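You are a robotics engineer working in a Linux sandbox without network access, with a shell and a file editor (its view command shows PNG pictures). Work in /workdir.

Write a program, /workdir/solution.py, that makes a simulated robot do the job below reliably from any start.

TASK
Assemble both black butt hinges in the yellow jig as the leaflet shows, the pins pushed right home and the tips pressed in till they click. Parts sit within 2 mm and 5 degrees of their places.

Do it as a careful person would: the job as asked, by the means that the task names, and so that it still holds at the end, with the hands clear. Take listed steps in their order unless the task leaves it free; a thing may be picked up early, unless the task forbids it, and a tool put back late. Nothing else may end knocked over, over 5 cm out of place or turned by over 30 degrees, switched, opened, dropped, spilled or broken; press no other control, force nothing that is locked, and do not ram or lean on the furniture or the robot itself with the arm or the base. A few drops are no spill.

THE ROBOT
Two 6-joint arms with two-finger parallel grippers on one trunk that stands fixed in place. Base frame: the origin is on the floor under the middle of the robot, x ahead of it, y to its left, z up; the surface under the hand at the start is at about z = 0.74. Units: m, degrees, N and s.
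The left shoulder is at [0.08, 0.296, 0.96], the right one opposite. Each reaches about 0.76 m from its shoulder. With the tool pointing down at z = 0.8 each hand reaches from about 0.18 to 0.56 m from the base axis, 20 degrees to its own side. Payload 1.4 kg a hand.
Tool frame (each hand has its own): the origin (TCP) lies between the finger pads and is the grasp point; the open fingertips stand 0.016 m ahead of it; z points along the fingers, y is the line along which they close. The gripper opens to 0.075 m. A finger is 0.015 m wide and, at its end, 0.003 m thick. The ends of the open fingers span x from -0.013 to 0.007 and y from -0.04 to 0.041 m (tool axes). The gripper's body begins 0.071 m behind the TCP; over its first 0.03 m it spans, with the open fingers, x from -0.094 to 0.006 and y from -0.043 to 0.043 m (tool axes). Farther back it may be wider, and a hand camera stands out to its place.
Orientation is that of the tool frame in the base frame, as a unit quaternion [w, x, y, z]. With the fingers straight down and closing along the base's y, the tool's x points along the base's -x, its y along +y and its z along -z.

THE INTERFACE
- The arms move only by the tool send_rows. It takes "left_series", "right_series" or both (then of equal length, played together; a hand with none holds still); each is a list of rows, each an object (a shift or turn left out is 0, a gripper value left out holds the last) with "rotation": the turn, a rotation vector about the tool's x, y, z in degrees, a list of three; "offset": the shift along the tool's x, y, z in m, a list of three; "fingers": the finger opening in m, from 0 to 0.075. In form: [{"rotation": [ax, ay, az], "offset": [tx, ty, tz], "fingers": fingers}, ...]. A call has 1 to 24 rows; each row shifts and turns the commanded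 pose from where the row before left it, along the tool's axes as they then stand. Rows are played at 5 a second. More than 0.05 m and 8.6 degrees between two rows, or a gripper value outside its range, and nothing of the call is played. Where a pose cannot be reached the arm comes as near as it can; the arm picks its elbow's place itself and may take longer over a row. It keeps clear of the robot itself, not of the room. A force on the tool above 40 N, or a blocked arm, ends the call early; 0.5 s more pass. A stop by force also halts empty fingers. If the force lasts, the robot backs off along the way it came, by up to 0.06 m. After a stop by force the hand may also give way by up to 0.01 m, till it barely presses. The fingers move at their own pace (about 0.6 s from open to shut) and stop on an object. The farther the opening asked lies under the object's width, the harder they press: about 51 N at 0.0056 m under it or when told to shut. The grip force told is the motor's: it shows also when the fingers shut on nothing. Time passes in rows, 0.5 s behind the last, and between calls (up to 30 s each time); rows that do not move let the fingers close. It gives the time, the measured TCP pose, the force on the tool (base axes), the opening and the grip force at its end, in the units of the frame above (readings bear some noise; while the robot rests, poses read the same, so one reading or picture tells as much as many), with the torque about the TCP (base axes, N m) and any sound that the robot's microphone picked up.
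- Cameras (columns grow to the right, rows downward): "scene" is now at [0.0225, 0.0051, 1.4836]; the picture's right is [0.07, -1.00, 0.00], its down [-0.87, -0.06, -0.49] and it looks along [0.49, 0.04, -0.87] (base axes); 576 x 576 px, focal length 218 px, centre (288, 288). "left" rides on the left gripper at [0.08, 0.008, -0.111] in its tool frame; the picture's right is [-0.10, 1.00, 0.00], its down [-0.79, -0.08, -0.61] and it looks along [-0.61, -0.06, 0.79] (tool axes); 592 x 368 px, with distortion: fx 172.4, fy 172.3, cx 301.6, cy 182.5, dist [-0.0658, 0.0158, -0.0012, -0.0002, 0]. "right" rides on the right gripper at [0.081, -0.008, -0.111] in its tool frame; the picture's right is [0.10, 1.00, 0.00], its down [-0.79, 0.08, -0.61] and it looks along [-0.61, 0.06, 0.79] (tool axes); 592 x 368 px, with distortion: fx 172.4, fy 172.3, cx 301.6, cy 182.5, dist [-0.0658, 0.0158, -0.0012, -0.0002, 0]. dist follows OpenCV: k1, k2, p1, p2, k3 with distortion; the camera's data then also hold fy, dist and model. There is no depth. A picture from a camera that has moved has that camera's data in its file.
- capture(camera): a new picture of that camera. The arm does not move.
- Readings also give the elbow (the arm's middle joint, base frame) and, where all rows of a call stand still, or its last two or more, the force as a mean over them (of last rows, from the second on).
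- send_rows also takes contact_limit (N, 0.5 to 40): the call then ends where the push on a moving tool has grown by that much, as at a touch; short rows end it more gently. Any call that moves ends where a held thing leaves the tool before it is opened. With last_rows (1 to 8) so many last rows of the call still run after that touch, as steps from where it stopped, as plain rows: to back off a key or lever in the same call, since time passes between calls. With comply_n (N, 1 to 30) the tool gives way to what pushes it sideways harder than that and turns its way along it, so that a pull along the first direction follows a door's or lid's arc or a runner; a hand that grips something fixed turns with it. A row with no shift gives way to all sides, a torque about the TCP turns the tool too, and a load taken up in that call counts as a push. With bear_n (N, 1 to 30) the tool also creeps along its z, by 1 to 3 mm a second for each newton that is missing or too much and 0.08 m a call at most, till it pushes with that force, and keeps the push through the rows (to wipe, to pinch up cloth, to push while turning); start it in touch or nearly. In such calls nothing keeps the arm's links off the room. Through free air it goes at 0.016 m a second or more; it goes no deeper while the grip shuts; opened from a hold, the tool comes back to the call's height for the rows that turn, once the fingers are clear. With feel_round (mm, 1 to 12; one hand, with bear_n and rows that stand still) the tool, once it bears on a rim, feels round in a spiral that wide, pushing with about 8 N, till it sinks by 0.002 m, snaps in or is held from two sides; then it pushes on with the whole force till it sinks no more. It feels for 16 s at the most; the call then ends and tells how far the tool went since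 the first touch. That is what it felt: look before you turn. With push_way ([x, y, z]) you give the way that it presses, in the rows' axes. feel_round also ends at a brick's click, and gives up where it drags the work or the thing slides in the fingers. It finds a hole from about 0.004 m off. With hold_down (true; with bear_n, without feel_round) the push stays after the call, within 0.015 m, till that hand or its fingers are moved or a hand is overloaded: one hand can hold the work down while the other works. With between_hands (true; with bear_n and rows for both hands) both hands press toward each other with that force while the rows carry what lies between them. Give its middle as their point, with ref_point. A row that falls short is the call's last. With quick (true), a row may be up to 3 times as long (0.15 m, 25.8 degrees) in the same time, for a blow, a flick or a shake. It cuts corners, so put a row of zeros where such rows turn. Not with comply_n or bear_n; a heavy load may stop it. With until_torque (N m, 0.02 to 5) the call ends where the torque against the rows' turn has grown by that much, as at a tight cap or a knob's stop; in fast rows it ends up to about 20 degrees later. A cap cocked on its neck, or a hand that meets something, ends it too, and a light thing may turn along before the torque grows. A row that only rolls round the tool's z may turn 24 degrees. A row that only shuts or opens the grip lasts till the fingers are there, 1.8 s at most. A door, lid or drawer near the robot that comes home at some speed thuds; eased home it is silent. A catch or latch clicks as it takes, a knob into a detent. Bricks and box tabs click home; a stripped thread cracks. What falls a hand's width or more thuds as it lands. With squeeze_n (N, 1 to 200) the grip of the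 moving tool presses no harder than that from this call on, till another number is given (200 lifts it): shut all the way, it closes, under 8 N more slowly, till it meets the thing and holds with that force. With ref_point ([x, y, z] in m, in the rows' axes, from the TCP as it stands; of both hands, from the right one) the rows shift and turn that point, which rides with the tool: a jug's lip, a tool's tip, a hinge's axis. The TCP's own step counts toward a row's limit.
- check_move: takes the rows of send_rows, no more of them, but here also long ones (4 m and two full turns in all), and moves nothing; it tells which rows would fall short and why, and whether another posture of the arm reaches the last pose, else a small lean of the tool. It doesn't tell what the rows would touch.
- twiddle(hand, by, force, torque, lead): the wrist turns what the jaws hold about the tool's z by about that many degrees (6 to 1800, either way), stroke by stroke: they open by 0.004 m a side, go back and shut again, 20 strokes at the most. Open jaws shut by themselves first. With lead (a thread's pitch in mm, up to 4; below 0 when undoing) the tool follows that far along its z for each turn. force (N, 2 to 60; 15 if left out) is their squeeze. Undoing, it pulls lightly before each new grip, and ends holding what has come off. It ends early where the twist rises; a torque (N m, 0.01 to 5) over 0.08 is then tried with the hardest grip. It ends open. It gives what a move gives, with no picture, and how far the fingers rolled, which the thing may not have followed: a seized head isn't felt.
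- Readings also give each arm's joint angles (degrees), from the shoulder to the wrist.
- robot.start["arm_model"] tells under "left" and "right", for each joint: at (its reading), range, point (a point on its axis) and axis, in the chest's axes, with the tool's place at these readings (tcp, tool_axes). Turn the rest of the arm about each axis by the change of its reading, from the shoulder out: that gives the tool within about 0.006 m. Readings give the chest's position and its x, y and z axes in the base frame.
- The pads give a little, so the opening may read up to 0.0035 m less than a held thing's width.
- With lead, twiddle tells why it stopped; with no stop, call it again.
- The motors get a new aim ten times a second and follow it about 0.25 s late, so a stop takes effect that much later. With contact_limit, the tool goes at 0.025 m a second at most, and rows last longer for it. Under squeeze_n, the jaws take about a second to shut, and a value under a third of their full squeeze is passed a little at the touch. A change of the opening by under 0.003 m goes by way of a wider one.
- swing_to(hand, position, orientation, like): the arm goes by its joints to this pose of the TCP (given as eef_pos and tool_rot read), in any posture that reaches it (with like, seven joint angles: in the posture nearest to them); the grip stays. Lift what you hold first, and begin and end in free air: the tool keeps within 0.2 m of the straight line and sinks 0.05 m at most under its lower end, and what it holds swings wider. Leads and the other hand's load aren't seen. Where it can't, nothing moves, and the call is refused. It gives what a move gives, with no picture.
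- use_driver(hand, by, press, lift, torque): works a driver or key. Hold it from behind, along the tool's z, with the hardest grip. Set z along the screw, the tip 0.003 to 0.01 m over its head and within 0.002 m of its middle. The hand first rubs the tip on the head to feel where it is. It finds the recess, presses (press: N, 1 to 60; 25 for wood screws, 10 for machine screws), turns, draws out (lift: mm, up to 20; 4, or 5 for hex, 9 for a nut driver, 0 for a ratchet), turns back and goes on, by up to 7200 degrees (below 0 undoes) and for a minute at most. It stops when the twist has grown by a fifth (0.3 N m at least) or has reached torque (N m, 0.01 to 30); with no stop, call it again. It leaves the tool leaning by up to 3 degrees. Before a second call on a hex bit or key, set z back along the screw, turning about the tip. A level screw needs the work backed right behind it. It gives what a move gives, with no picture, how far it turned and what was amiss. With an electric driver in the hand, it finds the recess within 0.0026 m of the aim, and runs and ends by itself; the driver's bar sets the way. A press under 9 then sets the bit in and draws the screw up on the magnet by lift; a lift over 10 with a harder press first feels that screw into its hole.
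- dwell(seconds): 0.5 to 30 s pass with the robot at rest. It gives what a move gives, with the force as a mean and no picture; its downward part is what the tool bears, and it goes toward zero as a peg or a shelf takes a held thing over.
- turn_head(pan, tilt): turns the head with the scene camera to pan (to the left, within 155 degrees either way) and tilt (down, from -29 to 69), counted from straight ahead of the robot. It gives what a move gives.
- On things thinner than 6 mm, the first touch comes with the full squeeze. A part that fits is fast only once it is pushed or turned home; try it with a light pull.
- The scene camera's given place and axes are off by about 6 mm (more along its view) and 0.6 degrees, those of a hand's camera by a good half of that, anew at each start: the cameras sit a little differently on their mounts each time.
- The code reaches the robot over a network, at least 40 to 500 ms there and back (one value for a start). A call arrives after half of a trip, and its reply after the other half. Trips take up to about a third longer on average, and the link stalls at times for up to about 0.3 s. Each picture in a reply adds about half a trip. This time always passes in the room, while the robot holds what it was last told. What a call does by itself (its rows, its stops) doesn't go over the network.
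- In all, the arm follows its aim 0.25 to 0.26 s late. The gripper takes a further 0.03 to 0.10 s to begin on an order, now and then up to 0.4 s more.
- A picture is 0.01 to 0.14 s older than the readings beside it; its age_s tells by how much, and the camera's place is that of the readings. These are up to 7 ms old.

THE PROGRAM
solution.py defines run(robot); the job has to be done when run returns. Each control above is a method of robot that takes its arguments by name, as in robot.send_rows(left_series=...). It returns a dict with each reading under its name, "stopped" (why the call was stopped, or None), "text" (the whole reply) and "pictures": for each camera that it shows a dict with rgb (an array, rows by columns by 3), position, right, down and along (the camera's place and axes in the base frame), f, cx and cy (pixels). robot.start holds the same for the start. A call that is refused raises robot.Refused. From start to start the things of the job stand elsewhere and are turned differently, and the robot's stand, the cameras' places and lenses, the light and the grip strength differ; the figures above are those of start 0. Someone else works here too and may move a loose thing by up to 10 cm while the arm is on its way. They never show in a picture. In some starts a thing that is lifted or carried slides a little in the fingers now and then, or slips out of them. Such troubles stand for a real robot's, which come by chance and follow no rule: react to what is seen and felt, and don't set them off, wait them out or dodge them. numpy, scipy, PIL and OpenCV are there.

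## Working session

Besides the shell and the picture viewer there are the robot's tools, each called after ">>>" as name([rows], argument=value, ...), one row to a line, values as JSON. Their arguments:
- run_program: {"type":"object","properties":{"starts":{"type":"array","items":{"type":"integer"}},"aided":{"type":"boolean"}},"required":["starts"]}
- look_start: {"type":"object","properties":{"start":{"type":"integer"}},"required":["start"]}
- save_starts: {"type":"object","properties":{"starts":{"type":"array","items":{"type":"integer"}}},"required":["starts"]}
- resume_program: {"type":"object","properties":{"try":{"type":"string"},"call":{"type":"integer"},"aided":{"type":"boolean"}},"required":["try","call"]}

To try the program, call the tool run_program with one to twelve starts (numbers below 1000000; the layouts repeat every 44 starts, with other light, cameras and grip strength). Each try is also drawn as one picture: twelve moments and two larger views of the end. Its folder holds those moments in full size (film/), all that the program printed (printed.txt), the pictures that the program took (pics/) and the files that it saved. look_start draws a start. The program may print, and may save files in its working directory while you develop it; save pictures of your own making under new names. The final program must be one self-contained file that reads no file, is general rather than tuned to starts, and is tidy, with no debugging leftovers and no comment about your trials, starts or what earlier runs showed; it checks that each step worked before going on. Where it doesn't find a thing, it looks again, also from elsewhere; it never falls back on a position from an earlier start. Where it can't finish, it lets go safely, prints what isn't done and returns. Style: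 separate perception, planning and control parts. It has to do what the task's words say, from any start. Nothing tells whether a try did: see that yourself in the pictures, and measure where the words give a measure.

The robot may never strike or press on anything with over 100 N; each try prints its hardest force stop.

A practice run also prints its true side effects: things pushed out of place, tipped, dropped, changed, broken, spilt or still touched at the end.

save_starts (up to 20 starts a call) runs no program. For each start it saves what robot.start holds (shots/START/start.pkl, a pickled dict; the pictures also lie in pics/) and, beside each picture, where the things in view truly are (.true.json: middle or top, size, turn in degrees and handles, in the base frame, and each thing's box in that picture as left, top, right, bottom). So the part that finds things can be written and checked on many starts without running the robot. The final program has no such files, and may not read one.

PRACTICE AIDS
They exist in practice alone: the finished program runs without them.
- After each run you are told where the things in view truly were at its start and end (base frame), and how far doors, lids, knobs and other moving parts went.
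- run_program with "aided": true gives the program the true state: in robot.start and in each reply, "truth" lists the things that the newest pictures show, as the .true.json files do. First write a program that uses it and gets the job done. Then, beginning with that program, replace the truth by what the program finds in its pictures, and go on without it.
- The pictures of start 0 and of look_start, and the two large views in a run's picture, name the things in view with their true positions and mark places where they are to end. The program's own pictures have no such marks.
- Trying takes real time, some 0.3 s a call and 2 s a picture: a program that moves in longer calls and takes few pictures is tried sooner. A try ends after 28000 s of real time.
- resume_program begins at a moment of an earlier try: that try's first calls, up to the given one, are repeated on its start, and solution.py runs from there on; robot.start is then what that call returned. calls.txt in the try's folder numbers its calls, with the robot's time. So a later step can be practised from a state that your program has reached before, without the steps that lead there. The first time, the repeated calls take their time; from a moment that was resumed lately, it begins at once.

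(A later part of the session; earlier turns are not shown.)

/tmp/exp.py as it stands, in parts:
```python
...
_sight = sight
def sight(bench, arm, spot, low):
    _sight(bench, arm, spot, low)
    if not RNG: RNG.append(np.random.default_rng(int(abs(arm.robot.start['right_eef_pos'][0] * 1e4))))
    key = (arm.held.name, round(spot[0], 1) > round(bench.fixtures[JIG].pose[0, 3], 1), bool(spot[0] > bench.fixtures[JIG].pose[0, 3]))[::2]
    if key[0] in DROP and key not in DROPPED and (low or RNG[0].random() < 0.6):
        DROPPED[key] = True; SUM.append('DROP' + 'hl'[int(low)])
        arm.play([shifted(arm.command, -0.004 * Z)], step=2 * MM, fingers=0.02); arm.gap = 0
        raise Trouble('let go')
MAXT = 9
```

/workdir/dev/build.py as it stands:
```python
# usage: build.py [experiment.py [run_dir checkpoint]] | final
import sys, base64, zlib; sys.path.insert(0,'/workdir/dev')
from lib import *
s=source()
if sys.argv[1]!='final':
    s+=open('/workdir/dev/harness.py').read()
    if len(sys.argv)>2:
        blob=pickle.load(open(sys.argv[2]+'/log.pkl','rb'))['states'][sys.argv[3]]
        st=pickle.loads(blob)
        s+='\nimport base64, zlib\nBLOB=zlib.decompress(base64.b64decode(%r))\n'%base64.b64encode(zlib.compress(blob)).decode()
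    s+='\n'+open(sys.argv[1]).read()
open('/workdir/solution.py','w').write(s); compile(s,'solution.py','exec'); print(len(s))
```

>>> run_program(starts=[2112,2113,2114,2115,2116,2117,2118,2119,2120,2121,2122,2123], aided=true)

```text
start 2112: the program ran to its end; ended at 37 s after 23 calls; force stops 0; side effects: butt broad is still touched; picture: runs/046_start2112/film.png
truly, at the start (base frame, m): three-knuckle leaf middle [0.497, 0.397, 0.764], turned 8.0 degrees; two-knuckle leaf middle [0.414, 0.397, 0.764], turned 179.0 degrees; button-head pin middle [0.431, -0.302, 0.764], turned 10.0 degrees; three-knuckle leaf middle [0.497, 0.263, 0.764], turned 8.0 degrees; two-knuckle leaf middle [0.414, 0.263, 0.764], turned 179.0 degrees; button-head pin middle [0.479, -0.302, 0.764], turned 10.0 degrees; button tip middle [0.315, 0.296, 0.763], turned 90.0 degrees; button tip middle [0.315, 0.24, 0.763], turned 90.0 degrees
truly, at the end (base frame, m): three-knuckle leaf middle [0.497, 0.397, 0.764], turned 8.0 degrees; two-knuckle leaf middle [0.414, 0.397, 0.764], turned 179.0 degrees; button-head pin middle [0.431, -0.302, 0.764], turned 10.0 degrees; three-knuckle leaf middle [0.528, 0.041, 0.796], turned -133.0 degrees; two-knuckle leaf middle [0.414, 0.263, 0.764], turned 179.0 degrees; button-head pin middle [0.479, -0.302, 0.764], turned 10.0 degrees; button tip middle [0.315, 0.296, 0.763], turned 90.0 degrees; button tip middle [0.315, 0.24, 0.763], turned 90.0 degrees; leaflet middle [0.72, 0.146, 0.873], turned -89.0 degrees
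|3 <ook
    where=[f.name for f in traceback.extract_stack(limit=3)[:2] if f.name != 'sight'][-1], nloose=len(self.loose), force=arm.force, spot=spot, firm=k.get('firm', False))
          ~~~~~~~~~~~~~~~~~~~~~~~~~~~~~~~~~~~~~~~~~~~~~~~~~~~~~~~~~~~~~~~~~~~~~~~~~~~^^^^
IndexError: list index out of range
> calls=23 t=37.1

start 2113: the program ran to its end; ended at 39 s after 24 calls; force stops 0; side effects: butt broad is still touched; picture: runs/046_start2113/film.png
truly, at the start (base frame, m): three-knuckle leaf middle [0.497, 0.297, 0.764], turned 8.0 degrees; two-knuckle leaf middle [0.414, 0.297, 0.764], turned 179.0 degrees; button-head pin middle [0.431, -0.402, 0.764], turned 10.0 degrees; three-knuckle leaf middle [0.497, 0.163, 0.764], turned 8.0 degrees; two-knuckle leaf middle [0.414, 0.163, 0.764], turned 179.0 degrees; button-head pin middle [0.479, -0.402, 0.764], turned 10.0 degrees; button tip middle [0.315, 0.196, 0.763], turned 90.0 degrees; button tip middle [0.315, 0.14, 0.763], turned 90.0 degrees
truly, at the end (base frame, m): three-knuckle leaf middle [0.497, 0.297, 0.764], turned 8.0 degrees; two-knuckle leaf middle [0.414, 0.297, 0.764], turned 179.0 degrees; button-head pin middle [0.431, -0.402, 0.764], turned 10.0 degrees; three-knuckle leaf middle [0.524, -0.065, 0.798], turned -61.0 degrees; two-knuckle leaf middle [0.414, 0.163, 0.764], turned 179.0 degrees; button-head pin middle [0.479, -0.402, 0.764], turned 10.0 degrees; button tip middle [0.315, 0.196, 0.763], turned 90.0 degrees; button tip middle [0.315, 0.14, 0.763], turned 90.0 degrees; leaflet middle [0.699, -0.095, 0.873], turned -87.0 degrees
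|3 <ook
    where=[f.name for f in traceback.extract_stack(limit=3)[:2] if f.name != 'sight'][-1], nloose=len(self.loose), force=arm.force, spot=spot, firm=k.get('firm', False))
          ~~~~~~~~~~~~~~~~~~~~~~~~~~~~~~~~~~~~~~~~~~~~~~~~~~~~~~~~~~~~~~~~~~~~~~~~~~~^^^^
IndexError: list index out of range
> calls=24 t=39.2

start 2114: the program ran to its end; ended at 40 s after 22 calls; force stops 0; side effects: butt broad is still touched; picture: runs/046_start2114/film.png
truly, at the start (base frame, m): three-knuckle leaf middle [0.497, 0.397, 0.764], turned 8.0 degrees; two-knuckle leaf middle [0.414, 0.397, 0.764], turned 179.0 degrees; button-head pin middle [0.431, -0.302, 0.764], turned 10.0 degrees; three-knuckle leaf middle [0.497, 0.263, 0.764], turned 8.0 degrees; two-knuckle leaf middle [0.427, 0.263, 0.764], turned -179.0 degrees; button-head pin middle [0.479, -0.302, 0.764], turned 10.0 degrees; button tip middle [0.315, 0.296, 0.763], turned 90.0 degrees; button tip middle [0.315, 0.24, 0.763], turned 90.0 degrees; leaflet middle [0.673, 0.111, 0.873], turned -90.0 degrees
truly, at the end (base frame, m): three-knuckle leaf middle [0.497, 0.397, 0.764], turned 8.0 degrees; two-knuckle leaf middle [0.414, 0.397, 0.764], turned 179.0 degrees; button-head pin middle [0.431, -0.302, 0.764], turned 10.0 degrees; three-knuckle leaf middle [0.531, 0.041, 0.8], turned -50.0 degrees; two-knuckle leaf middle [0.427, 0.263, 0.764], turned -179.0 degrees; button-head pin middle [0.479, -0.302, 0.764], turned 10.0 degrees; button tip middle [0.315, 0.296, 0.763], turned 90.0 degrees; button tip middle [0.315, 0.24, 0.763], turned 90.0 degrees; leaflet middle [0.673, 0.111, 0.873], turned -90.0 degrees
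|3 <ook
    where=[f.name for f in traceback.extract_stack(limit=3)[:2] if f.name != 'sight'][-1], nloose=len(self.loose), force=arm.force, spot=spot, firm=k.get('firm', False))
          ~~~~~~~~~~~~~~~~~~~~~~~~~~~~~~~~~~~~~~~~~~~~~~~~~~~~~~~~~~~~~~~~~~~~~~~~~~~^^^^
IndexError: list index out of range
> calls=22 t=40.2

start 2115: the program ran to its end; ended at 36 s after 23 calls; force stops 0; side effects: butt broad is still touched; picture: runs/046_start2115/film.png
truly, at the start (base frame, m): three-knuckle leaf middle [0.497, 0.397, 0.764], turned 8.0 degrees; two-knuckle leaf middle [0.414, 0.397, 0.764], turned 179.0 degrees; button-head pin middle [0.431, -0.302, 0.764], turned 10.0 degrees; three-knuckle leaf middle [0.497, 0.263, 0.764], turned 8.0 degrees; two-knuckle leaf middle [0.414, 0.263, 0.764], turned 179.0 degrees; button-head pin middle [0.479, -0.302, 0.764], turned 10.0 degrees; button tip middle [0.315, 0.296, 0.763], turned 90.0 degrees; button tip middle [0.315, 0.24, 0.763], turned 90.0 degrees; leaflet middle [0.696, 0.025, 0.873], turned -83.0 degrees
truly, at the end (base frame, m): three-knuckle leaf middle [0.497, 0.397, 0.764], turned 8.0 degrees; two-knuckle leaf middle [0.414, 0.397, 0.764], turned 179.0 degrees; button-head pin middle [0.431, -0.302, 0.764], turned 10.0 degrees; three-knuckle leaf middle [0.52, 0.037, 0.798], turned -126.0 degrees; two-knuckle leaf middle [0.414, 0.263, 0.764], turned 179.0 degrees; button-head pin middle [0.479, -0.302, 0.764], turned 10.0 degrees; button tip middle [0.315, 0.296, 0.763], turned 90.0 degrees; button tip middle [0.315, 0.24, 0.763], turned 90.0 degrees; leaflet middle [0.696, 0.025, 0.873], turned -83.0 degrees
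|3 <ook
    where=[f.name for f in traceback.extract_stack(limit=3)[:2] if f.name != 'sight'][-1], nloose=len(self.loose), force=arm.force, spot=spot, firm=k.get('firm', False))
          ~~~~~~~~~~~~~~~~~~~~~~~~~~~~~~~~~~~~~~~~~~~~~~~~~~~~~~~~~~~~~~~~~~~~~~~~~~~^^^^
IndexError: list index out of range
> calls=23 t=35.9

start 2116: the program ran to its end; ended at 36 s after 20 calls; force stops 0; side effects: butt broad is still touched; picture: runs/046_start2116/film.png
truly, at the start (base frame, m): three-knuckle leaf middle [0.497, 0.447, 0.764], turned 8.0 degrees; two-knuckle leaf middle [0.414, 0.447, 0.764], turned 179.0 degrees; button-head pin middle [0.431, -0.252, 0.764], turned 10.0 degrees; three-knuckle leaf middle [0.497, 0.313, 0.764], turned 8.0 degrees; two-knuckle leaf middle [0.414, 0.313, 0.764], turned 179.0 degrees; button-head pin middle [0.479, -0.252, 0.764], turned 10.0 degrees; button tip middle [0.315, 0.346, 0.763], turned 90.0 degrees; button tip middle [0.315, 0.29, 0.763], turned 90.0 degrees
truly, at the end (base frame, m): three-knuckle leaf middle [0.497, 0.447, 0.764], turned 8.0 degrees; two-knuckle leaf middle [0.414, 0.447, 0.764], turned 179.0 degrees; button-head pin middle [0.431, -0.252, 0.764], turned 10.0 degrees; three-knuckle leaf middle [0.53, 0.087, 0.798], turned -83.0 degrees; two-knuckle leaf middle [0.414, 0.313, 0.764], turned 179.0 degrees; button-head pin middle [0.479, -0.252, 0.764], turned 10.0 degrees; button tip middle [0.315, 0.346, 0.763], turned 90.0 degrees; button tip middle [0.315, 0.29, 0.763], turned 90.0 degrees; leaflet middle [0.719, 0.037, 0.873], turned -89.0 degrees
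|3 <ook
    where=[f.name for f in traceback.extract_stack(limit=3)[:2] if f.name != 'sight'][-1], nloose=len(self.loose), force=arm.force, spot=spot, firm=k.get('firm', False))
          ~~~~~~~~~~~~~~~~~~~~~~~~~~~~~~~~~~~~~~~~~~~~~~~~~~~~~~~~~~~~~~~~~~~~~~~~~~~^^^^
IndexError: list index out of range
> calls=20 t=36.1

start 2117: the program ran to its end; ended at 41 s after 27 calls; force stops 0; side effects: butt broad is still touched; picture: runs/046_start2117/film.png
truly, at the start (base frame, m): three-knuckle leaf middle [0.597, 0.397, 0.764], turned 8.0 degrees; two-knuckle leaf middle [0.514, 0.397, 0.764], turned 179.0 degrees; button-head pin middle [0.531, -0.302, 0.764], turned 10.0 degrees; three-knuckle leaf middle [0.597, 0.263, 0.764], turned 8.0 degrees; two-knuckle leaf middle [0.514, 0.263, 0.764], turned 179.0 degrees; button-head pin middle [0.579, -0.302, 0.764], turned 10.0 degrees; button tip middle [0.415, 0.296, 0.763], turned 90.0 degrees; button tip middle [0.415, 0.24, 0.763], turned 90.0 degrees
truly, at the end (base frame, m): three-knuckle leaf middle [0.597, 0.397, 0.764], turned 8.0 degrees; two-knuckle leaf middle [0.514, 0.397, 0.764], turned 179.0 degrees; button-head pin middle [0.531, -0.302, 0.764], turned 10.0 degrees; three-knuckle leaf middle [0.623, 0.036, 0.796], turned -62.0 degrees; two-knuckle leaf middle [0.514, 0.263, 0.764], turned 179.0 degrees; button-head pin middle [0.579, -0.302, 0.764], turned 10.0 degrees; button tip middle [0.415, 0.296, 0.763], turned 90.0 degrees; button tip middle [0.415, 0.24, 0.763], turned 90.0 degrees; leaflet middle [0.763, -0.099, 0.873], turned -101.0 degrees
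|3 <ook
    where=[f.name for f in traceback.extract_stack(limit=3)[:2] if f.name != 'sight'][-1], nloose=len(self.loose), force=arm.force, spot=spot, firm=k.get('firm', False))
          ~~~~~~~~~~~~~~~~~~~~~~~~~~~~~~~~~~~~~~~~~~~~~~~~~~~~~~~~~~~~~~~~~~~~~~~~~~~^^^^
IndexError: list index out of range
> calls=27 t=41.1

start 2118: the program ran to its end; ended at 34 s after 22 calls; force stops 0; side effects: butt broad is still touched; picture: runs/046_start2118/film.png
truly, at the start (base frame, m): three-knuckle leaf middle [0.547, 0.397, 0.764], turned 8.0 degrees; two-knuckle leaf middle [0.465, 0.396, 0.764], turned -180.0 degrees; button-head pin middle [0.481, -0.302, 0.764], turned 10.0 degrees; three-knuckle leaf middle [0.547, 0.263, 0.764], turned 8.0 degrees; two-knuckle leaf middle [0.464, 0.263, 0.764], turned 179.0 degrees; button-head pin middle [0.529, -0.302, 0.764], turned 10.0 degrees; button tip middle [0.365, 0.296, 0.763], turned 90.0 degrees; button tip middle [0.365, 0.24, 0.763], turned 90.0 degrees
truly, at the end (base frame, m): three-knuckle leaf middle [0.547, 0.397, 0.764], turned 8.0 degrees; two-knuckle leaf middle [0.465, 0.396, 0.764], turned -180.0 degrees; button-head pin middle [0.481, -0.302, 0.764], turned 10.0 degrees; three-knuckle leaf middle [0.573, 0.037, 0.798], turned -140.0 degrees; two-knuckle leaf middle [0.464, 0.263, 0.764], turned 179.0 degrees; button-head pin middle [0.529, -0.302, 0.764], turned 10.0 degrees; button tip middle [0.365, 0.296, 0.763], turned 90.0 degrees; button tip middle [0.365, 0.24, 0.763], turned 90.0 degrees; leaflet middle [0.724, 0.115, 0.873], turned -80.0 degrees
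|3 <ook
    where=[f.name for f in traceback.extract_stack(limit=3)[:2] if f.name != 'sight'][-1], nloose=len(self.loose), force=arm.force, spot=spot, firm=k.get('firm', False))
          ~~~~~~~~~~~~~~~~~~~~~~~~~~~~~~~~~~~~~~~~~~~~~~~~~~~~~~~~~~~~~~~~~~~~~~~~~~~^^^^
IndexError: list index out of range
> calls=22 t=34.2

start 2119: the program ran to its end; ended at 34 s after 21 calls; force stops 0; side effects: butt broad is still touched; picture: runs/046_start2119/film.png
truly, at the start (base frame, m): three-knuckle leaf middle [0.597, 0.397, 0.764], turned 8.0 degrees; two-knuckle leaf middle [0.514, 0.397, 0.764], turned 179.0 degrees; button-head pin middle [0.531, -0.302, 0.764], turned 10.0 degrees; three-knuckle leaf middle [0.597, 0.263, 0.764], turned 8.0 degrees; two-knuckle leaf middle [0.514, 0.263, 0.764], turned 179.0 degrees; button-head pin middle [0.579, -0.302, 0.764], turned 10.0 degrees; button tip middle [0.415, 0.296, 0.763], turned 90.0 degrees; button tip middle [0.415, 0.24, 0.763], turned 90.0 degrees
truly, at the end (base frame, m): three-knuckle leaf middle [0.597, 0.397, 0.764], turned 8.0 degrees; two-knuckle leaf middle [0.514, 0.397, 0.764], turned 179.0 degrees; button-head pin middle [0.531, -0.302, 0.764], turned 10.0 degrees; three-knuckle leaf middle [0.626, 0.038, 0.795], turned -69.0 degrees; two-knuckle leaf middle [0.514, 0.263, 0.764], turned 179.0 degrees; button-head pin middle [0.579, -0.302, 0.764], turned 10.0 degrees; button tip middle [0.415, 0.296, 0.763], turned 90.0 degrees; button tip middle [0.415, 0.24, 0.763], turned 90.0 degrees; leaflet middle [0.772, 0.003, 0.873], turned -92.0 degrees
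|3 <ook
    where=[f.name for f in traceback.extract_stack(limit=3)[:2] if f.name != 'sight'][-1], nloose=len(self.loose), force=arm.force, spot=spot, firm=k.get('firm', False))
          ~~~~~~~~~~~~~~~~~~~~~~~~~~~~~~~~~~~~~~~~~~~~~~~~~~~~~~~~~~~~~~~~~~~~~~~~~~~^^^^
IndexError: list index out of range
> calls=21 t=34.5

start 2120: the program ran to its end; ended at 40 s after 21 calls; force stops 0; side effects: butt broad is still touched; picture: runs/046_start2120/film.png
truly, at the start (base frame, m): three-knuckle leaf middle [0.547, 0.397, 0.764], turned 8.0 degrees; two-knuckle leaf middle [0.464, 0.397, 0.764], turned 179.0 degrees; button-head pin middle [0.481, -0.302, 0.764], turned 10.0 degrees; three-knuckle leaf middle [0.547, 0.263, 0.764], turned 8.0 degrees; two-knuckle leaf middle [0.464, 0.263, 0.764], turned 179.0 degrees; button-head pin middle [0.529, -0.302, 0.764], turned 10.0 degrees; button tip middle [0.365, 0.296, 0.763], turned 90.0 degrees; button tip middle [0.365, 0.24, 0.763], turned 90.0 degrees
truly, at the end (base frame, m): three-knuckle leaf middle [0.547, 0.397, 0.764], turned 8.0 degrees; two-knuckle leaf middle [0.464, 0.397, 0.764], turned 179.0 degrees; button-head pin middle [0.481, -0.302, 0.764], turned 10.0 degrees; three-knuckle leaf middle [0.568, 0.035, 0.798], turned -137.0 degrees; two-knuckle leaf middle [0.464, 0.263, 0.764], turned 179.0 degrees; button-head pin middle [0.529, -0.302, 0.764], turned 10.0 degrees; button tip middle [0.365, 0.296, 0.763], turned 90.0 degrees; button tip middle [0.365, 0.24, 0.763], turned 90.0 degrees; leaflet middle [0.738, -0.023, 0.873], turned -89.0 degrees
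|3 <ook
    where=[f.name for f in traceback.extract_stack(limit=3)[:2] if f.name != 'sight'][-1], nloose=len(self.loose), force=arm.force, spot=spot, firm=k.get('firm', False))
          ~~~~~~~~~~~~~~~~~~~~~~~~~~~~~~~~~~~~~~~~~~~~~~~~~~~~~~~~~~~~~~~~~~~~~~~~~~~^^^^
IndexError: list index out of range
> calls=21 t=39.6

start 2121: the program ran to its end; ended at 37 s after 23 calls; force stops 0; side effects: butt broad is still touched; picture: runs/046_start2121/film.png
truly, at the start (base frame, m): three-knuckle leaf middle [0.597, 0.447, 0.764], turned 8.0 degrees; two-knuckle leaf middle [0.514, 0.447, 0.764], turned 179.0 degrees; button-head pin middle [0.531, -0.252, 0.764], turned 10.0 degrees; three-knuckle leaf middle [0.597, 0.313, 0.764], turned 8.0 degrees; two-knuckle leaf middle [0.514, 0.313, 0.764], turned 179.0 degrees; button-head pin middle [0.579, -0.252, 0.764], turned 10.0 degrees; button tip middle [0.415, 0.346, 0.763], turned 90.0 degrees; button tip middle [0.415, 0.29, 0.763], turned 90.0 degrees
truly, at the end (base frame, m): three-knuckle leaf middle [0.597, 0.447, 0.764], turned 8.0 degrees; two-knuckle leaf middle [0.514, 0.447, 0.764], turned 179.0 degrees; button-head pin middle [0.531, -0.252, 0.764], turned 10.0 degrees; three-knuckle leaf middle [0.629, 0.087, 0.802], turned -120.0 degrees; two-knuckle leaf middle [0.514, 0.313, 0.764], turned 179.0 degrees; button-head pin middle [0.579, -0.252, 0.764], turned 10.0 degrees; button tip middle [0.415, 0.346, 0.763], turned 90.0 degrees; button tip middle [0.415, 0.29, 0.763], turned 90.0 degrees; leaflet middle [0.786, 0.153, 0.873], turned -79.0 degrees
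|3 <ook
    where=[f.name for f in traceback.extract_stack(limit=3)[:2] if f.name != 'sight'][-1], nloose=len(self.loose), force=arm.force, spot=spot, firm=k.get('firm', False))
          ~~~~~~~~~~~~~~~~~~~~~~~~~~~~~~~~~~~~~~~~~~~~~~~~~~~~~~~~~~~~~~~~~~~~~~~~~~~^^^^
IndexError: list index out of range
> calls=23 t=36.5

start 2122: the program ran to its end; ended at 38 s after 23 calls; force stops 0; side effects: butt broad is still touched; picture: runs/046_start2122/film.png
truly, at the start (base frame, m): three-knuckle leaf middle [0.547, 0.297, 0.764], turned 8.0 degrees; two-knuckle leaf middle [0.464, 0.297, 0.764], turned 179.0 degrees; button-head pin middle [0.481, -0.402, 0.764], turned 10.0 degrees; three-knuckle leaf middle [0.547, 0.163, 0.764], turned 8.0 degrees; two-knuckle leaf middle [0.464, 0.163, 0.764], turned 179.0 degrees; button-head pin middle [0.529, -0.402, 0.764], turned 10.0 degrees; button tip middle [0.365, 0.196, 0.763], turned 90.0 degrees; button tip middle [0.365, 0.14, 0.763], turned 90.0 degrees; leaflet middle [0.721, -0.016, 0.873], turned -88.0 degrees
truly, at the end (base frame, m): three-knuckle leaf middle [0.547, 0.297, 0.764], turned 8.0 degrees; two-knuckle leaf middle [0.464, 0.297, 0.764], turned 179.0 degrees; button-head pin middle [0.481, -0.402, 0.764], turned 10.0 degrees; three-knuckle leaf middle [0.573, -0.06, 0.797], turned -41.0 degrees; two-knuckle leaf middle [0.464, 0.163, 0.764], turned 179.0 degrees; button-head pin middle [0.529, -0.402, 0.764], turned 10.0 degrees; button tip middle [0.365, 0.196, 0.763], turned 90.0 degrees; button tip middle [0.365, 0.14, 0.763], turned 90.0 degrees; leaflet middle [0.721, -0.016, 0.873], turned -88.0 degrees
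|3 <ook
    where=[f.name for f in traceback.extract_stack(limit=3)[:2] if f.name != 'sight'][-1], nloose=len(self.loose), force=arm.force, spot=spot, firm=k.get('firm', False))
          ~~~~~~~~~~~~~~~~~~~~~~~~~~~~~~~~~~~~~~~~~~~~~~~~~~~~~~~~~~~~~~~~~~~~~~~~~~~^^^^
IndexError: list index out of range
> calls=23 t=38.3

start 2123: the program ran to its end; ended at 36 s after 22 calls; force stops 0; side effects: butt broad is still touched; picture: runs/046_start2123/film.png
truly, at the start (base frame, m): three-knuckle leaf middle [0.497, 0.347, 0.764], turned 8.0 degrees; two-knuckle leaf middle [0.428, 0.348, 0.764], turned -180.0 degrees; button-head pin middle [0.431, -0.352, 0.764], turned 10.0 degrees; three-knuckle leaf middle [0.497, 0.213, 0.764], turned 8.0 degrees; two-knuckle leaf middle [0.414, 0.213, 0.764], turned 179.0 degrees; button-head pin middle [0.479, -0.352, 0.764], turned 10.0 degrees; button tip middle [0.315, 0.246, 0.763], turned 90.0 degrees; button tip middle [0.315, 0.19, 0.763], turned 90.0 degrees; leaflet middle [0.689, -0.118, 0.873], turned -86.0 degrees
truly, at the end (base frame, m): three-knuckle leaf middle [0.497, 0.347, 0.764], turned 8.0 degrees; two-knuckle leaf middle [0.428, 0.348, 0.764], turned -180.0 degrees; button-head pin middle [0.431, -0.352, 0.764], turned 10.0 degrees; three-knuckle leaf middle [0.523, -0.016, 0.793], turned -26.0 degrees; two-knuckle leaf middle [0.414, 0.213, 0.764], turned 179.0 degrees; button-head pin middle [0.479, -0.352, 0.764], turned 10.0 degrees; button tip middle [0.315, 0.246, 0.763], turned 90.0 degrees; button tip middle [0.315, 0.19, 0.763], turned 90.0 degrees; leaflet middle [0.689, -0.118, 0.873], turned -86.0 degrees
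|3 <ook
    where=[f.name for f in traceback.extract_stack(limit=3)[:2] if f.name != 'sight'][-1], nloose=len(self.loose), force=arm.force, spot=spot, firm=k.get('firm', False))
          ~~~~~~~~~~~~~~~~~~~~~~~~~~~~~~~~~~~~~~~~~~~~~~~~~~~~~~~~~~~~~~~~~~~~~~~~~~~^^^^
IndexError: list index out of range
> calls=22 t=36.1
```

```bash
cd /workdir; sed -i 's/^def sight(bench, arm, spot, low):/def approaches_(bench, arm, spot, low):/; s/^MAXT = 9/MAXT = 9; sight = approaches_/' dev/rim_tail.py; (echo "DROP = (TIP,)"; cat dev/full.py dev/rim_tail.py) > /tmp/exp.py; python3 dev/build.py /tmp/exp.py; tail -14 solution.py; rm -rf runs/046_*/log.pkl
```

```text
110201
    _go(robot); open('notes.txt', 'w').write('\n'.join(NOTES) + '\n'); _print(' '.join(SUM), f'calls={len(CALLS)} t={CALLS[-1][3].get("t")}')

# ---- recovery experiment: in the real job, each hinge's tip (and pin) is let go once on its approach
DROPPED = {}; RNG = []
_sight = sight
def approaches_(bench, arm, spot, low):
    _sight(bench, arm, spot, low)
    if not RNG: RNG.append(np.random.default_rng(int(abs(arm.robot.start['right_eef_pos'][0] * 1e4))))
    key = (arm.held.name, round(spot[0], 1) > round(bench.fixtures[JIG].pose[0, 3], 1), bool(spot[0] > bench.fixtures[JIG].pose[0, 3]))[::2]
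    if key[0] in DROP and key not in DROPPED and (low or RNG[0].random() < 0.6):
        DROPPED[key] = True; SUM.append('DROP' + 'hl'[int(low)])
        arm.play([shifted(arm.command, -0.004 * Z)], step=2 * MM, fingers=0.02); arm.gap = 0
        raise Trouble('let go')
MAXT = 9; sight = approaches_
```

>>> run_program(starts=[2112,2113,2114,2115,2116,2117,2118,2119,2120,2121,2122,2123], aided=true)

```text
start 2112: the program ran to its end; ended at 666 s after 510 calls; force stops 0; side effects: none; picture: runs/047_start2112/film.png
truly, at the start (base frame, m): three-knuckle leaf middle [0.497, 0.397, 0.764], turned 8.0 degrees; two-knuckle leaf middle [0.414, 0.397, 0.764], turned 179.0 degrees; button-head pin middle [0.431, -0.302, 0.764], turned 10.0 degrees; three-knuckle leaf middle [0.497, 0.263, 0.764], turned 8.0 degrees; two-knuckle leaf middle [0.414, 0.263, 0.764], turned 179.0 degrees; button-head pin middle [0.479, -0.302, 0.764], turned 10.0 degrees; button tip middle [0.315, 0.296, 0.763], turned 90.0 degrees; button tip middle [0.315, 0.24, 0.763], turned 90.0 degrees
truly, at the end (base frame, m): three-knuckle leaf middle [0.405, 0.03, 0.77], turned -3.0 degrees; two-knuckle leaf middle [0.37, 0.03, 0.77], turned -179.0 degrees; button-head pin middle [0.505, 0.017, 0.77], turned 1.0 degrees; three-knuckle leaf middle [0.524, 0.03, 0.77], turned -7.0 degrees; two-knuckle leaf middle [0.49, 0.03, 0.77], turned 180.0 degrees; button-head pin middle [0.385, 0.017, 0.77], turned 1.0 degrees; button tip middle [0.384, 0.086, 0.771], turned -175.0 degrees; button tip middle [0.504, 0.085, 0.77], turned 0.0 degrees; leaflet middle [0.72, 0.146, 0.873], turned -89.0 degrees
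|3 |2 |p pt0 pt-0 P g-0.2 |t DROPh <let go> |t stray 5! snap10 P g-1.0 |3 |2 |p slid2mm0d@L71 pt-0 P g0.0 |t DROPh <let go> |t stray snap10 P g-0.3 |t g-0.9 |t g-0.3 |p g0.6 P g0.1 |p g0.6 -0! P g0.0 <Both hinges are assembled.> calls=510 t=665.9

start 2113: the program ran to its end; ended at 776 s after 555 calls; force stops 0; side effects: none; picture: runs/047_start2113/film.png
truly, at the start (base frame, m): three-knuckle leaf middle [0.497, 0.297, 0.764], turned 8.0 degrees; two-knuckle leaf middle [0.414, 0.297, 0.764], turned 179.0 degrees; button-head pin middle [0.431, -0.402, 0.764], turned 10.0 degrees; three-knuckle leaf middle [0.497, 0.163, 0.764], turned 8.0 degrees; two-knuckle leaf middle [0.414, 0.163, 0.764], turned 179.0 degrees; button-head pin middle [0.479, -0.402, 0.764], turned 10.0 degrees; button tip middle [0.315, 0.196, 0.763], turned 90.0 degrees; button tip middle [0.315, 0.14, 0.763], turned 90.0 degrees
truly, at the end (base frame, m): three-knuckle leaf middle [0.404, -0.07, 0.77], turned -9.0 degrees; two-knuckle leaf middle [0.37, -0.07, 0.77], turned -180.0 degrees; button-head pin middle [0.505, -0.083, 0.77], turned 1.0 degrees; three-knuckle leaf middle [0.524, -0.07, 0.771], turned -57.0 degrees; two-knuckle leaf middle [0.49, -0.07, 0.77], turned -179.0 degrees; button-head pin middle [0.385, -0.083, 0.77], turned 179.0 degrees; button tip middle [0.384, -0.015, 0.77], turned 15.0 degrees; button tip middle [0.504, -0.014, 0.77], turned 179.0 degrees; leaflet middle [0.699, -0.095, 0.873], turned -87.0 degrees
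|3 |2 8! sway+ |p pt0 pt-0 pt0 P g-0.4 |t DROPl <let go> |t stray 5! P snap8 P g-0.6 |3 |2 |p slid2mm1d@L74 pt-1 pt0 P g-0.3 |t DROPh <let go> |t stray P 3! g0.9 3! snap15 P g-1.0 |t g-0.5 |t g-1.0 |p g0.4 |p g0.9 -0! P g-0.2 <Both hinges are assembled.> calls=555 t=776.2

start 2114: the program ran to its end; ended at 837 s after 550 calls; force stops 0; side effects: none; picture: runs/047_start2114/film.png
truly, at the start (base frame, m): three-knuckle leaf middle [0.497, 0.397, 0.764], turned 8.0 degrees; two-knuckle leaf middle [0.414, 0.397, 0.764], turned 179.0 degrees; button-head pin middle [0.431, -0.302, 0.764], turned 10.0 degrees; three-knuckle leaf middle [0.497, 0.263, 0.764], turned 8.0 degrees; two-knuckle leaf middle [0.427, 0.263, 0.764], turned -179.0 degrees; button-head pin middle [0.479, -0.302, 0.764], turned 10.0 degrees; button tip middle [0.315, 0.296, 0.763], turned 90.0 degrees; button tip middle [0.315, 0.24, 0.763], turned 90.0 degrees; leaflet middle [0.673, 0.111, 0.873], turned -90.0 degrees
truly, at the end (base frame, m): three-knuckle leaf middle [0.404, 0.03, 0.771], turned -86.0 degrees; two-knuckle leaf middle [0.37, 0.03, 0.77], turned 179.0 degrees; button-head pin middle [0.505, 0.017, 0.77], turned 1.0 degrees; three-knuckle leaf middle [0.524, 0.03, 0.77], turned -2.0 degrees; two-knuckle leaf middle [0.49, 0.03, 0.77], turned -180.0 degrees; button-head pin middle [0.385, 0.017, 0.77], turned 2.0 degrees; button tip middle [0.385, 0.086, 0.77], turned -166.0 degrees; button tip middle [0.504, 0.086, 0.771], turned -176.0 degrees; leaflet middle [0.673, 0.111, 0.873], turned -90.0 degrees
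|3 slid4mm3d@L7 slid3mm3d@L8 slid3mm3d@L9 slid4mm3d@L10 |2 stray |p pt1 P g-0.1 |t DROPl <let go> |t stray snap11 P g-0.8 |3 |2 |p pt1 P g-0.1 |t <SLIP> |t stray stow7 DROPh <let go> |t stray P 3! g0.8 1! snap13 P g-0.3 |t g-0.7 |t g-0.4 |p g0.5 P g-0.0 |p g0.3 <Both hinges are assembled.> calls=550 t=836.8

start 2115: the program ran to its end; ended at 662 s after 484 calls; force stops 0; side effects: none; picture: runs/047_start2115/film.png
truly, at the start (base frame, m): three-knuckle leaf middle [0.497, 0.397, 0.764], turned 8.0 degrees; two-knuckle leaf middle [0.414, 0.397, 0.764], turned 179.0 degrees; button-head pin middle [0.431, -0.302, 0.764], turned 10.0 degrees; three-knuckle leaf middle [0.497, 0.263, 0.764], turned 8.0 degrees; two-knuckle leaf middle [0.414, 0.263, 0.764], turned 179.0 degrees; button-head pin middle [0.479, -0.302, 0.764], turned 10.0 degrees; button tip middle [0.315, 0.296, 0.763], turned 90.0 degrees; button tip middle [0.315, 0.24, 0.763], turned 90.0 degrees; leaflet middle [0.696, 0.025, 0.873], turned -83.0 degrees
truly, at the end (base frame, m): three-knuckle leaf middle [0.405, 0.03, 0.77], turned 5.0 degrees; two-knuckle leaf middle [0.37, 0.03, 0.77], turned -179.0 degrees; button-head pin middle [0.505, 0.017, 0.77], turned 173.0 degrees; three-knuckle leaf middle [0.524, 0.03, 0.77], turned -3.0 degrees; two-knuckle leaf middle [0.49, 0.03, 0.77], turned 180.0 degrees; button-head pin middle [0.385, 0.017, 0.77], turned 2.0 degrees; button tip middle [0.385, 0.085, 0.77], turned 0.0 degrees; button tip middle [0.504, 0.086, 0.771], turned -177.0 degrees; leaflet middle [0.696, 0.025, 0.873], turned -83.0 degrees
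|3 |2 12! sway+ |p P g0.1 |t DROPh <let go> |t stray snap9 P g-0.3 |3 |2 |p pt-0 pt0 P g0.2 |t DROPl <let go> |t stray 7! snap11 P g-0.9 |t g-0.4 |t g-1.0 |p g1.1 P g0.2 |p g0.5 P g0.2 <Both hinges are assembled.> calls=484 t=662.4

start 2116: the program ran to its end; ended at 719 s after 489 calls; force stops 0; side effects: none; picture: runs/047_start2116/film.png
truly, at the start (base frame, m): three-knuckle leaf middle [0.497, 0.447, 0.764], turned 8.0 degrees; two-knuckle leaf middle [0.414, 0.447, 0.764], turned 179.0 degrees; button-head pin middle [0.431, -0.252, 0.764], turned 10.0 degrees; three-knuckle leaf middle [0.497, 0.313, 0.764], turned 8.0 degrees; two-knuckle leaf middle [0.414, 0.313, 0.764], turned 179.0 degrees; button-head pin middle [0.479, -0.252, 0.764], turned 10.0 degrees; button tip middle [0.315, 0.346, 0.763], turned 90.0 degrees; button tip middle [0.315, 0.29, 0.763], turned 90.0 degrees
truly, at the end (base frame, m): three-knuckle leaf middle [0.404, 0.08, 0.77], turned -2.0 degrees; two-knuckle leaf middle [0.37, 0.08, 0.77], turned 180.0 degrees; button-head pin middle [0.505, 0.067, 0.77], turned 1.0 degrees; three-knuckle leaf middle [0.524, 0.08, 0.77], turned 1.0 degrees; two-knuckle leaf middle [0.49, 0.08, 0.77], turned -178.0 degrees; button-head pin middle [0.385, 0.067, 0.77], turned 1.0 degrees; button tip middle [0.384, 0.136, 0.77], turned 174.0 degrees; button tip middle [0.504, 0.136, 0.771], turned -4.0 degrees; leaflet middle [0.719, 0.037, 0.873], turned -89.0 degrees
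|3 |2 |p pt3 pt0 pt0 P g0.1 |t DROPh <let go> |t stray snap10 P g-0.5 |3 |2 |p slid2mm0d@L72 pt3 pt0 P g0.3 |t DROPh <let go> |t stray snap10 P g-0.3 |t g-0.5 |t g-0.2 |p g0.9 P g0.1 |p g1.0 -0! P g0.3 <Both hinges are assembled.> calls=489 t=718.7

start 2117: the program ran to its end; ended at 713 s after 529 calls; force stops 0; side effects: none; picture: runs/047_start2117/film.png
truly, at the start (base frame, m): three-knuckle leaf middle [0.597, 0.397, 0.764], turned 8.0 degrees; two-knuckle leaf middle [0.514, 0.397, 0.764], turned 179.0 degrees; button-head pin middle [0.531, -0.302, 0.764], turned 10.0 degrees; three-knuckle leaf middle [0.597, 0.263, 0.764], turned 8.0 degrees; two-knuckle leaf middle [0.514, 0.263, 0.764], turned 179.0 degrees; button-head pin middle [0.579, -0.302, 0.764], turned 10.0 degrees; button tip middle [0.415, 0.296, 0.763], turned 90.0 degrees; button tip middle [0.415, 0.24, 0.763], turned 90.0 degrees
truly, at the end (base frame, m): three-knuckle leaf middle [0.505, 0.03, 0.77], turned 2.0 degrees; two-knuckle leaf middle [0.47, 0.03, 0.77], turned -179.0 degrees; button-head pin middle [0.605, 0.017, 0.77], turned 0.0 degrees; three-knuckle leaf middle [0.625, 0.03, 0.77], turned 3.0 degrees; two-knuckle leaf middle [0.59, 0.03, 0.77], turned -178.0 degrees; button-head pin middle [0.485, 0.017, 0.77], turned -180.0 degrees; button tip middle [0.484, 0.086, 0.771], turned -168.0 degrees; button tip middle [0.604, 0.085, 0.771], turned 0.0 degrees; leaflet middle [0.763, -0.099, 0.873], turned -101.0 degrees
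|3 |2 6! sway+ |p pt1 P g0.1 |t DROPl <let go> |t stray snap10 P g-0.6 |3 |2 10! sway+ |p pt2 pt0 P g-0.3 |t DROPh <let go> |t stray snap10 P g-0.4 |t g-0.7 |t g-0.3 |p g1.5 P g0.4 |p g0.5 P g-0.2 <Both hinges are assembled.> calls=529 t=712.6

start 2118: the program ran to its end; ended at 960 s after 767 calls; force stops 0; side effects: none; picture: runs/047_start2118/film.png
truly, at the start (base frame, m): three-knuckle leaf middle [0.547, 0.397, 0.764], turned 8.0 degrees; two-knuckle leaf middle [0.465, 0.396, 0.764], turned -180.0 degrees; button-head pin middle [0.481, -0.302, 0.764], turned 10.0 degrees; three-knuckle leaf middle [0.547, 0.263, 0.764], turned 8.0 degrees; two-knuckle leaf middle [0.464, 0.263, 0.764], turned 179.0 degrees; button-head pin middle [0.529, -0.302, 0.764], turned 10.0 degrees; button tip middle [0.365, 0.296, 0.763], turned 90.0 degrees; button tip middle [0.365, 0.24, 0.763], turned 90.0 degrees
truly, at the end (base frame, m): three-knuckle leaf middle [0.454, 0.03, 0.77], turned 0.0 degrees; two-knuckle leaf middle [0.42, 0.03, 0.77], turned 180.0 degrees; button-head pin middle [0.555, 0.017, 0.77], turned 0.0 degrees; three-knuckle leaf middle [0.574, 0.03, 0.77], turned -4.0 degrees; two-knuckle leaf middle [0.54, 0.03, 0.77], turned 179.0 degrees; button-head pin middle [0.435, 0.017, 0.77], turned 1.0 degrees; button tip middle [0.434, 0.085, 0.77], turned 177.0 degrees; button tip middle [0.554, 0.085, 0.77], turned 178.0 degrees; leaflet middle [0.724, 0.115, 0.873], turned -80.0 degrees
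|3 |2 6! sway+ |p pt3 pt-0 pt0 P g1.3 P g0.0 |t DROPl <let go> |t stray P 5! g1.1 1! snap14 P g0.5 0! P g-0.8 |3 |2 13! sway+ |p slid2mm0d@L80 pt1 P g0.1 |t DROPh <let go> |t stray P P P P <the tip does not go into its place> |t snap11 P g-0.9 |t g-0.7 |t g-0.9 |p g0.8 P g0.0 |p g1.0 P g0.3 <Both hinges are assembled.> calls=767 t=960.3

start 2119: the program ran to its end; ended at 721 s after 562 calls; force stops 0; side effects: none; picture: runs/047_start2119/film.png
truly, at the start (base frame, m): three-knuckle leaf middle [0.597, 0.397, 0.764], turned 8.0 degrees; two-knuckle leaf middle [0.514, 0.397, 0.764], turned 179.0 degrees; button-head pin middle [0.531, -0.302, 0.764], turned 10.0 degrees; three-knuckle leaf middle [0.597, 0.263, 0.764], turned 8.0 degrees; two-knuckle leaf middle [0.514, 0.263, 0.764], turned 179.0 degrees; button-head pin middle [0.579, -0.302, 0.764], turned 10.0 degrees; button tip middle [0.415, 0.296, 0.763], turned 90.0 degrees; button tip middle [0.415, 0.24, 0.763], turned 90.0 degrees
truly, at the end (base frame, m): three-knuckle leaf middle [0.504, 0.03, 0.77], turned 6.0 degrees; two-knuckle leaf middle [0.47, 0.03, 0.77], turned -178.0 degrees; button-head pin middle [0.605, 0.017, 0.77], turned 0.0 degrees; three-knuckle leaf middle [0.625, 0.03, 0.77], turned 2.0 degrees; two-knuckle leaf middle [0.59, 0.03, 0.77], turned -179.0 degrees; button-head pin middle [0.485, 0.017, 0.77], turned 179.0 degrees; button tip middle [0.484, 0.086, 0.771], turned -174.0 degrees; button tip middle [0.605, 0.085, 0.77], turned 180.0 degrees; leaflet middle [0.772, 0.003, 0.873], turned -92.0 degrees
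|3 <SLIP> |3 |2 |p pt1 pt0 pt0 pt-0 P g0.6 P g0.2 |t DROPh <let go> |t stray slid6mm0d@L48 6! snap8 P g-0.4 |3 |2 11! sway+ |p pt1 88! pt-1 pt1 P g-0.5 |t DROPh <let go> |t stray snap9 P g-0.2 |t g-0.3 |t g-0.1 |p g-0.1 |p g0.2 <Both hinges are assembled.> calls=562 t=720.8

start 2120: the program ran to its end; ended at 836 s after 530 calls; force stops 0; side effects: none; picture: runs/047_start2120/film.png
truly, at the start (base frame, m): three-knuckle leaf middle [0.547, 0.397, 0.764], turned 8.0 degrees; two-knuckle leaf middle [0.464, 0.397, 0.764], turned 179.0 degrees; button-head pin middle [0.481, -0.302, 0.764], turned 10.0 degrees; three-knuckle leaf middle [0.547, 0.263, 0.764], turned 8.0 degrees; two-knuckle leaf middle [0.464, 0.263, 0.764], turned 179.0 degrees; button-head pin middle [0.529, -0.302, 0.764], turned 10.0 degrees; button tip middle [0.365, 0.296, 0.763], turned 90.0 degrees; button tip middle [0.365, 0.24, 0.763], turned 90.0 degrees
truly, at the end (base frame, m): three-knuckle leaf middle [0.454, 0.03, 0.77], turned 5.0 degrees; two-knuckle leaf middle [0.42, 0.03, 0.77], turned -180.0 degrees; button-head pin middle [0.555, 0.017, 0.77], turned 1.0 degrees; three-knuckle leaf middle [0.575, 0.03, 0.77], turned 2.0 degrees; two-knuckle leaf middle [0.54, 0.03, 0.77], turned -178.0 degrees; button-head pin middle [0.435, 0.017, 0.77], turned 179.0 degrees; button tip middle [0.434, 0.085, 0.771], turned -23.0 degrees; button tip middle [0.554, 0.085, 0.771], turned -179.0 degrees; leaflet middle [0.738, -0.023, 0.873], turned -89.0 degrees
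|3 |2 9! sway+ |p pt1 P g-0.6 |t DROPl <let go> |t stray snap9 P g-1.0 |3 |2 <SLIP> |2 none stray |p slid3mm0d@L82 pt1 pt0 P g-1.0 |t DROPh <let go> |t stray snap11 P g-0.7 |t g-1.2 |t g-0.8 |p g1.0 P g-0.1 |p g0.0 <Both hinges are assembled.> calls=530 t=836.0

start 2121: the program ran to its end; ended at 825 s after 634 calls; force stops 0; side effects: none; picture: runs/047_start2121/film.png
truly, at the start (base frame, m): three-knuckle leaf middle [0.597, 0.447, 0.764], turned 8.0 degrees; two-knuckle leaf middle [0.514, 0.447, 0.764], turned 179.0 degrees; button-head pin middle [0.531, -0.252, 0.764], turned 10.0 degrees; three-knuckle leaf middle [0.597, 0.313, 0.764], turned 8.0 degrees; two-knuckle leaf middle [0.514, 0.313, 0.764], turned 179.0 degrees; button-head pin middle [0.579, -0.252, 0.764], turned 10.0 degrees; button tip middle [0.415, 0.346, 0.763], turned 90.0 degrees; button tip middle [0.415, 0.29, 0.763], turned 90.0 degrees
truly, at the end (base frame, m): three-knuckle leaf middle [0.504, 0.08, 0.77], turned 2.0 degrees; two-knuckle leaf middle [0.47, 0.08, 0.77], turned -180.0 degrees; button-head pin middle [0.605, 0.067, 0.77], turned 0.0 degrees; three-knuckle leaf middle [0.625, 0.08, 0.77], turned -8.0 degrees; two-knuckle leaf middle [0.59, 0.08, 0.77], turned 179.0 degrees; button-head pin middle [0.485, 0.067, 0.77], turned 179.0 degrees; button tip middle [0.484, 0.135, 0.771], turned -171.0 degrees; button tip middle [0.604, 0.135, 0.77], turned -179.0 degrees; leaflet middle [0.786, 0.153, 0.873], turned -79.0 degrees
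|3 |2 6! sway+ |p slid2mm0d@L22 pt1 pt2 pt3 pt-6 P g0.3 |t DROPl <let go> |t none none none none stray stow7 snap8 P g-1.0 |3 |2 13! sway+ |p pt0 pt0 P g-0.2 |t DROPh <let go> |t stray snap11 P g-1.2 |t g-1.2 |t g-1.2 |p g0.9 P g0.3 |p g1.0 P g0.1 <Both hinges are assembled.> calls=634 t=825.3

start 2122: the program ran to its end; ended at 771 s after 541 calls; force stops 0; side effects: none; picture: runs/047_start2122/film.png
truly, at the start (base frame, m): three-knuckle leaf middle [0.547, 0.297, 0.764], turned 8.0 degrees; two-knuckle leaf middle [0.464, 0.297, 0.764], turned 179.0 degrees; button-head pin middle [0.481, -0.402, 0.764], turned 10.0 degrees; three-knuckle leaf middle [0.547, 0.163, 0.764], turned 8.0 degrees; two-knuckle leaf middle [0.464, 0.163, 0.764], turned 179.0 degrees; button-head pin middle [0.529, -0.402, 0.764], turned 10.0 degrees; button tip middle [0.365, 0.196, 0.763], turned 90.0 degrees; button tip middle [0.365, 0.14, 0.763], turned 90.0 degrees; leaflet middle [0.721, -0.016, 0.873], turned -88.0 degrees
truly, at the end (base frame, m): three-knuckle leaf middle [0.454, -0.07, 0.77], turned 4.0 degrees; two-knuckle leaf middle [0.42, -0.07, 0.77], turned 180.0 degrees; button-head pin middle [0.555, -0.083, 0.77], turned 1.0 degrees; three-knuckle leaf middle [0.575, -0.07, 0.77], turned -3.0 degrees; two-knuckle leaf middle [0.54, -0.07, 0.77], turned -177.0 degrees; button-head pin middle [0.435, -0.083, 0.77], turned 179.0 degrees; button tip middle [0.434, -0.014, 0.77], turned 178.0 degrees; leaflet middle [0.721, -0.016, 0.873], turned -88.0 degrees
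|3 |2 6! sway+ |p pt-1 pt-0 P g0.1 |t DROPl <let go> |t stray snap12 P g-0.8 |3 <SLIP> |3 stray |2 11! sway+ |p pt-1 P g0.1 |t DROPl <let go> |t stray snap10 P g-0.6 |t g-0.7 |t g-0.7 |p g0.8 P g0.3 |p g0.9 P g0.2 <Both hinges are assembled.> calls=541 t=770.5

start 2123: the program ran to its end; ended at 662 s after 502 calls; force stops 0; side effects: none; picture: runs/047_start2123/film.png
truly, at the start (base frame, m): three-knuckle leaf middle [0.497, 0.347, 0.764], turned 8.0 degrees; two-knuckle leaf middle [0.428, 0.348, 0.764], turned -180.0 degrees; button-head pin middle [0.431, -0.352, 0.764], turned 10.0 degrees; three-knuckle leaf middle [0.497, 0.213, 0.764], turned 8.0 degrees; two-knuckle leaf middle [0.414, 0.213, 0.764], turned 179.0 degrees; button-head pin middle [0.479, -0.352, 0.764], turned 10.0 degrees; button tip middle [0.315, 0.246, 0.763], turned 90.0 degrees; button tip middle [0.315, 0.19, 0.763], turned 90.0 degrees; leaflet middle [0.689, -0.118, 0.873], turned -86.0 degrees
truly, at the end (base frame, m): three-knuckle leaf middle [0.404, -0.02, 0.77], turned -4.0 degrees; two-knuckle leaf middle [0.49, -0.02, 0.77], turned 180.0 degrees; button-head pin middle [0.505, -0.033, 0.77], turned 1.0 degrees; three-knuckle leaf middle [0.524, -0.02, 0.77], turned -2.0 degrees; two-knuckle leaf middle [0.37, -0.02, 0.77], turned 179.0 degrees; button-head pin middle [0.385, -0.033, 0.77], turned 3.0 degrees; button tip middle [0.384, 0.036, 0.771], turned -5.0 degrees; button tip middle [0.504, 0.035, 0.77], turned -2.0 degrees; leaflet middle [0.689, -0.118, 0.873], turned -86.0 degrees
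|3 |2 stray |p pt1 pt-1 pt0 P g-0.7 |t DROPl <let go> |t none none stray stray play1 snap10 P g-0.9 |3 |2 |p pt0 pt0 pt-0 P g-0.2 |t DROPh <let go> |t stray snap9 P g-0.6 |t g-0.8 |t g-0.6 |p g1.3 P g0.1 |p g1.1 P g0.1 <Both hinges are assembled.> calls=502 t=662.3
```

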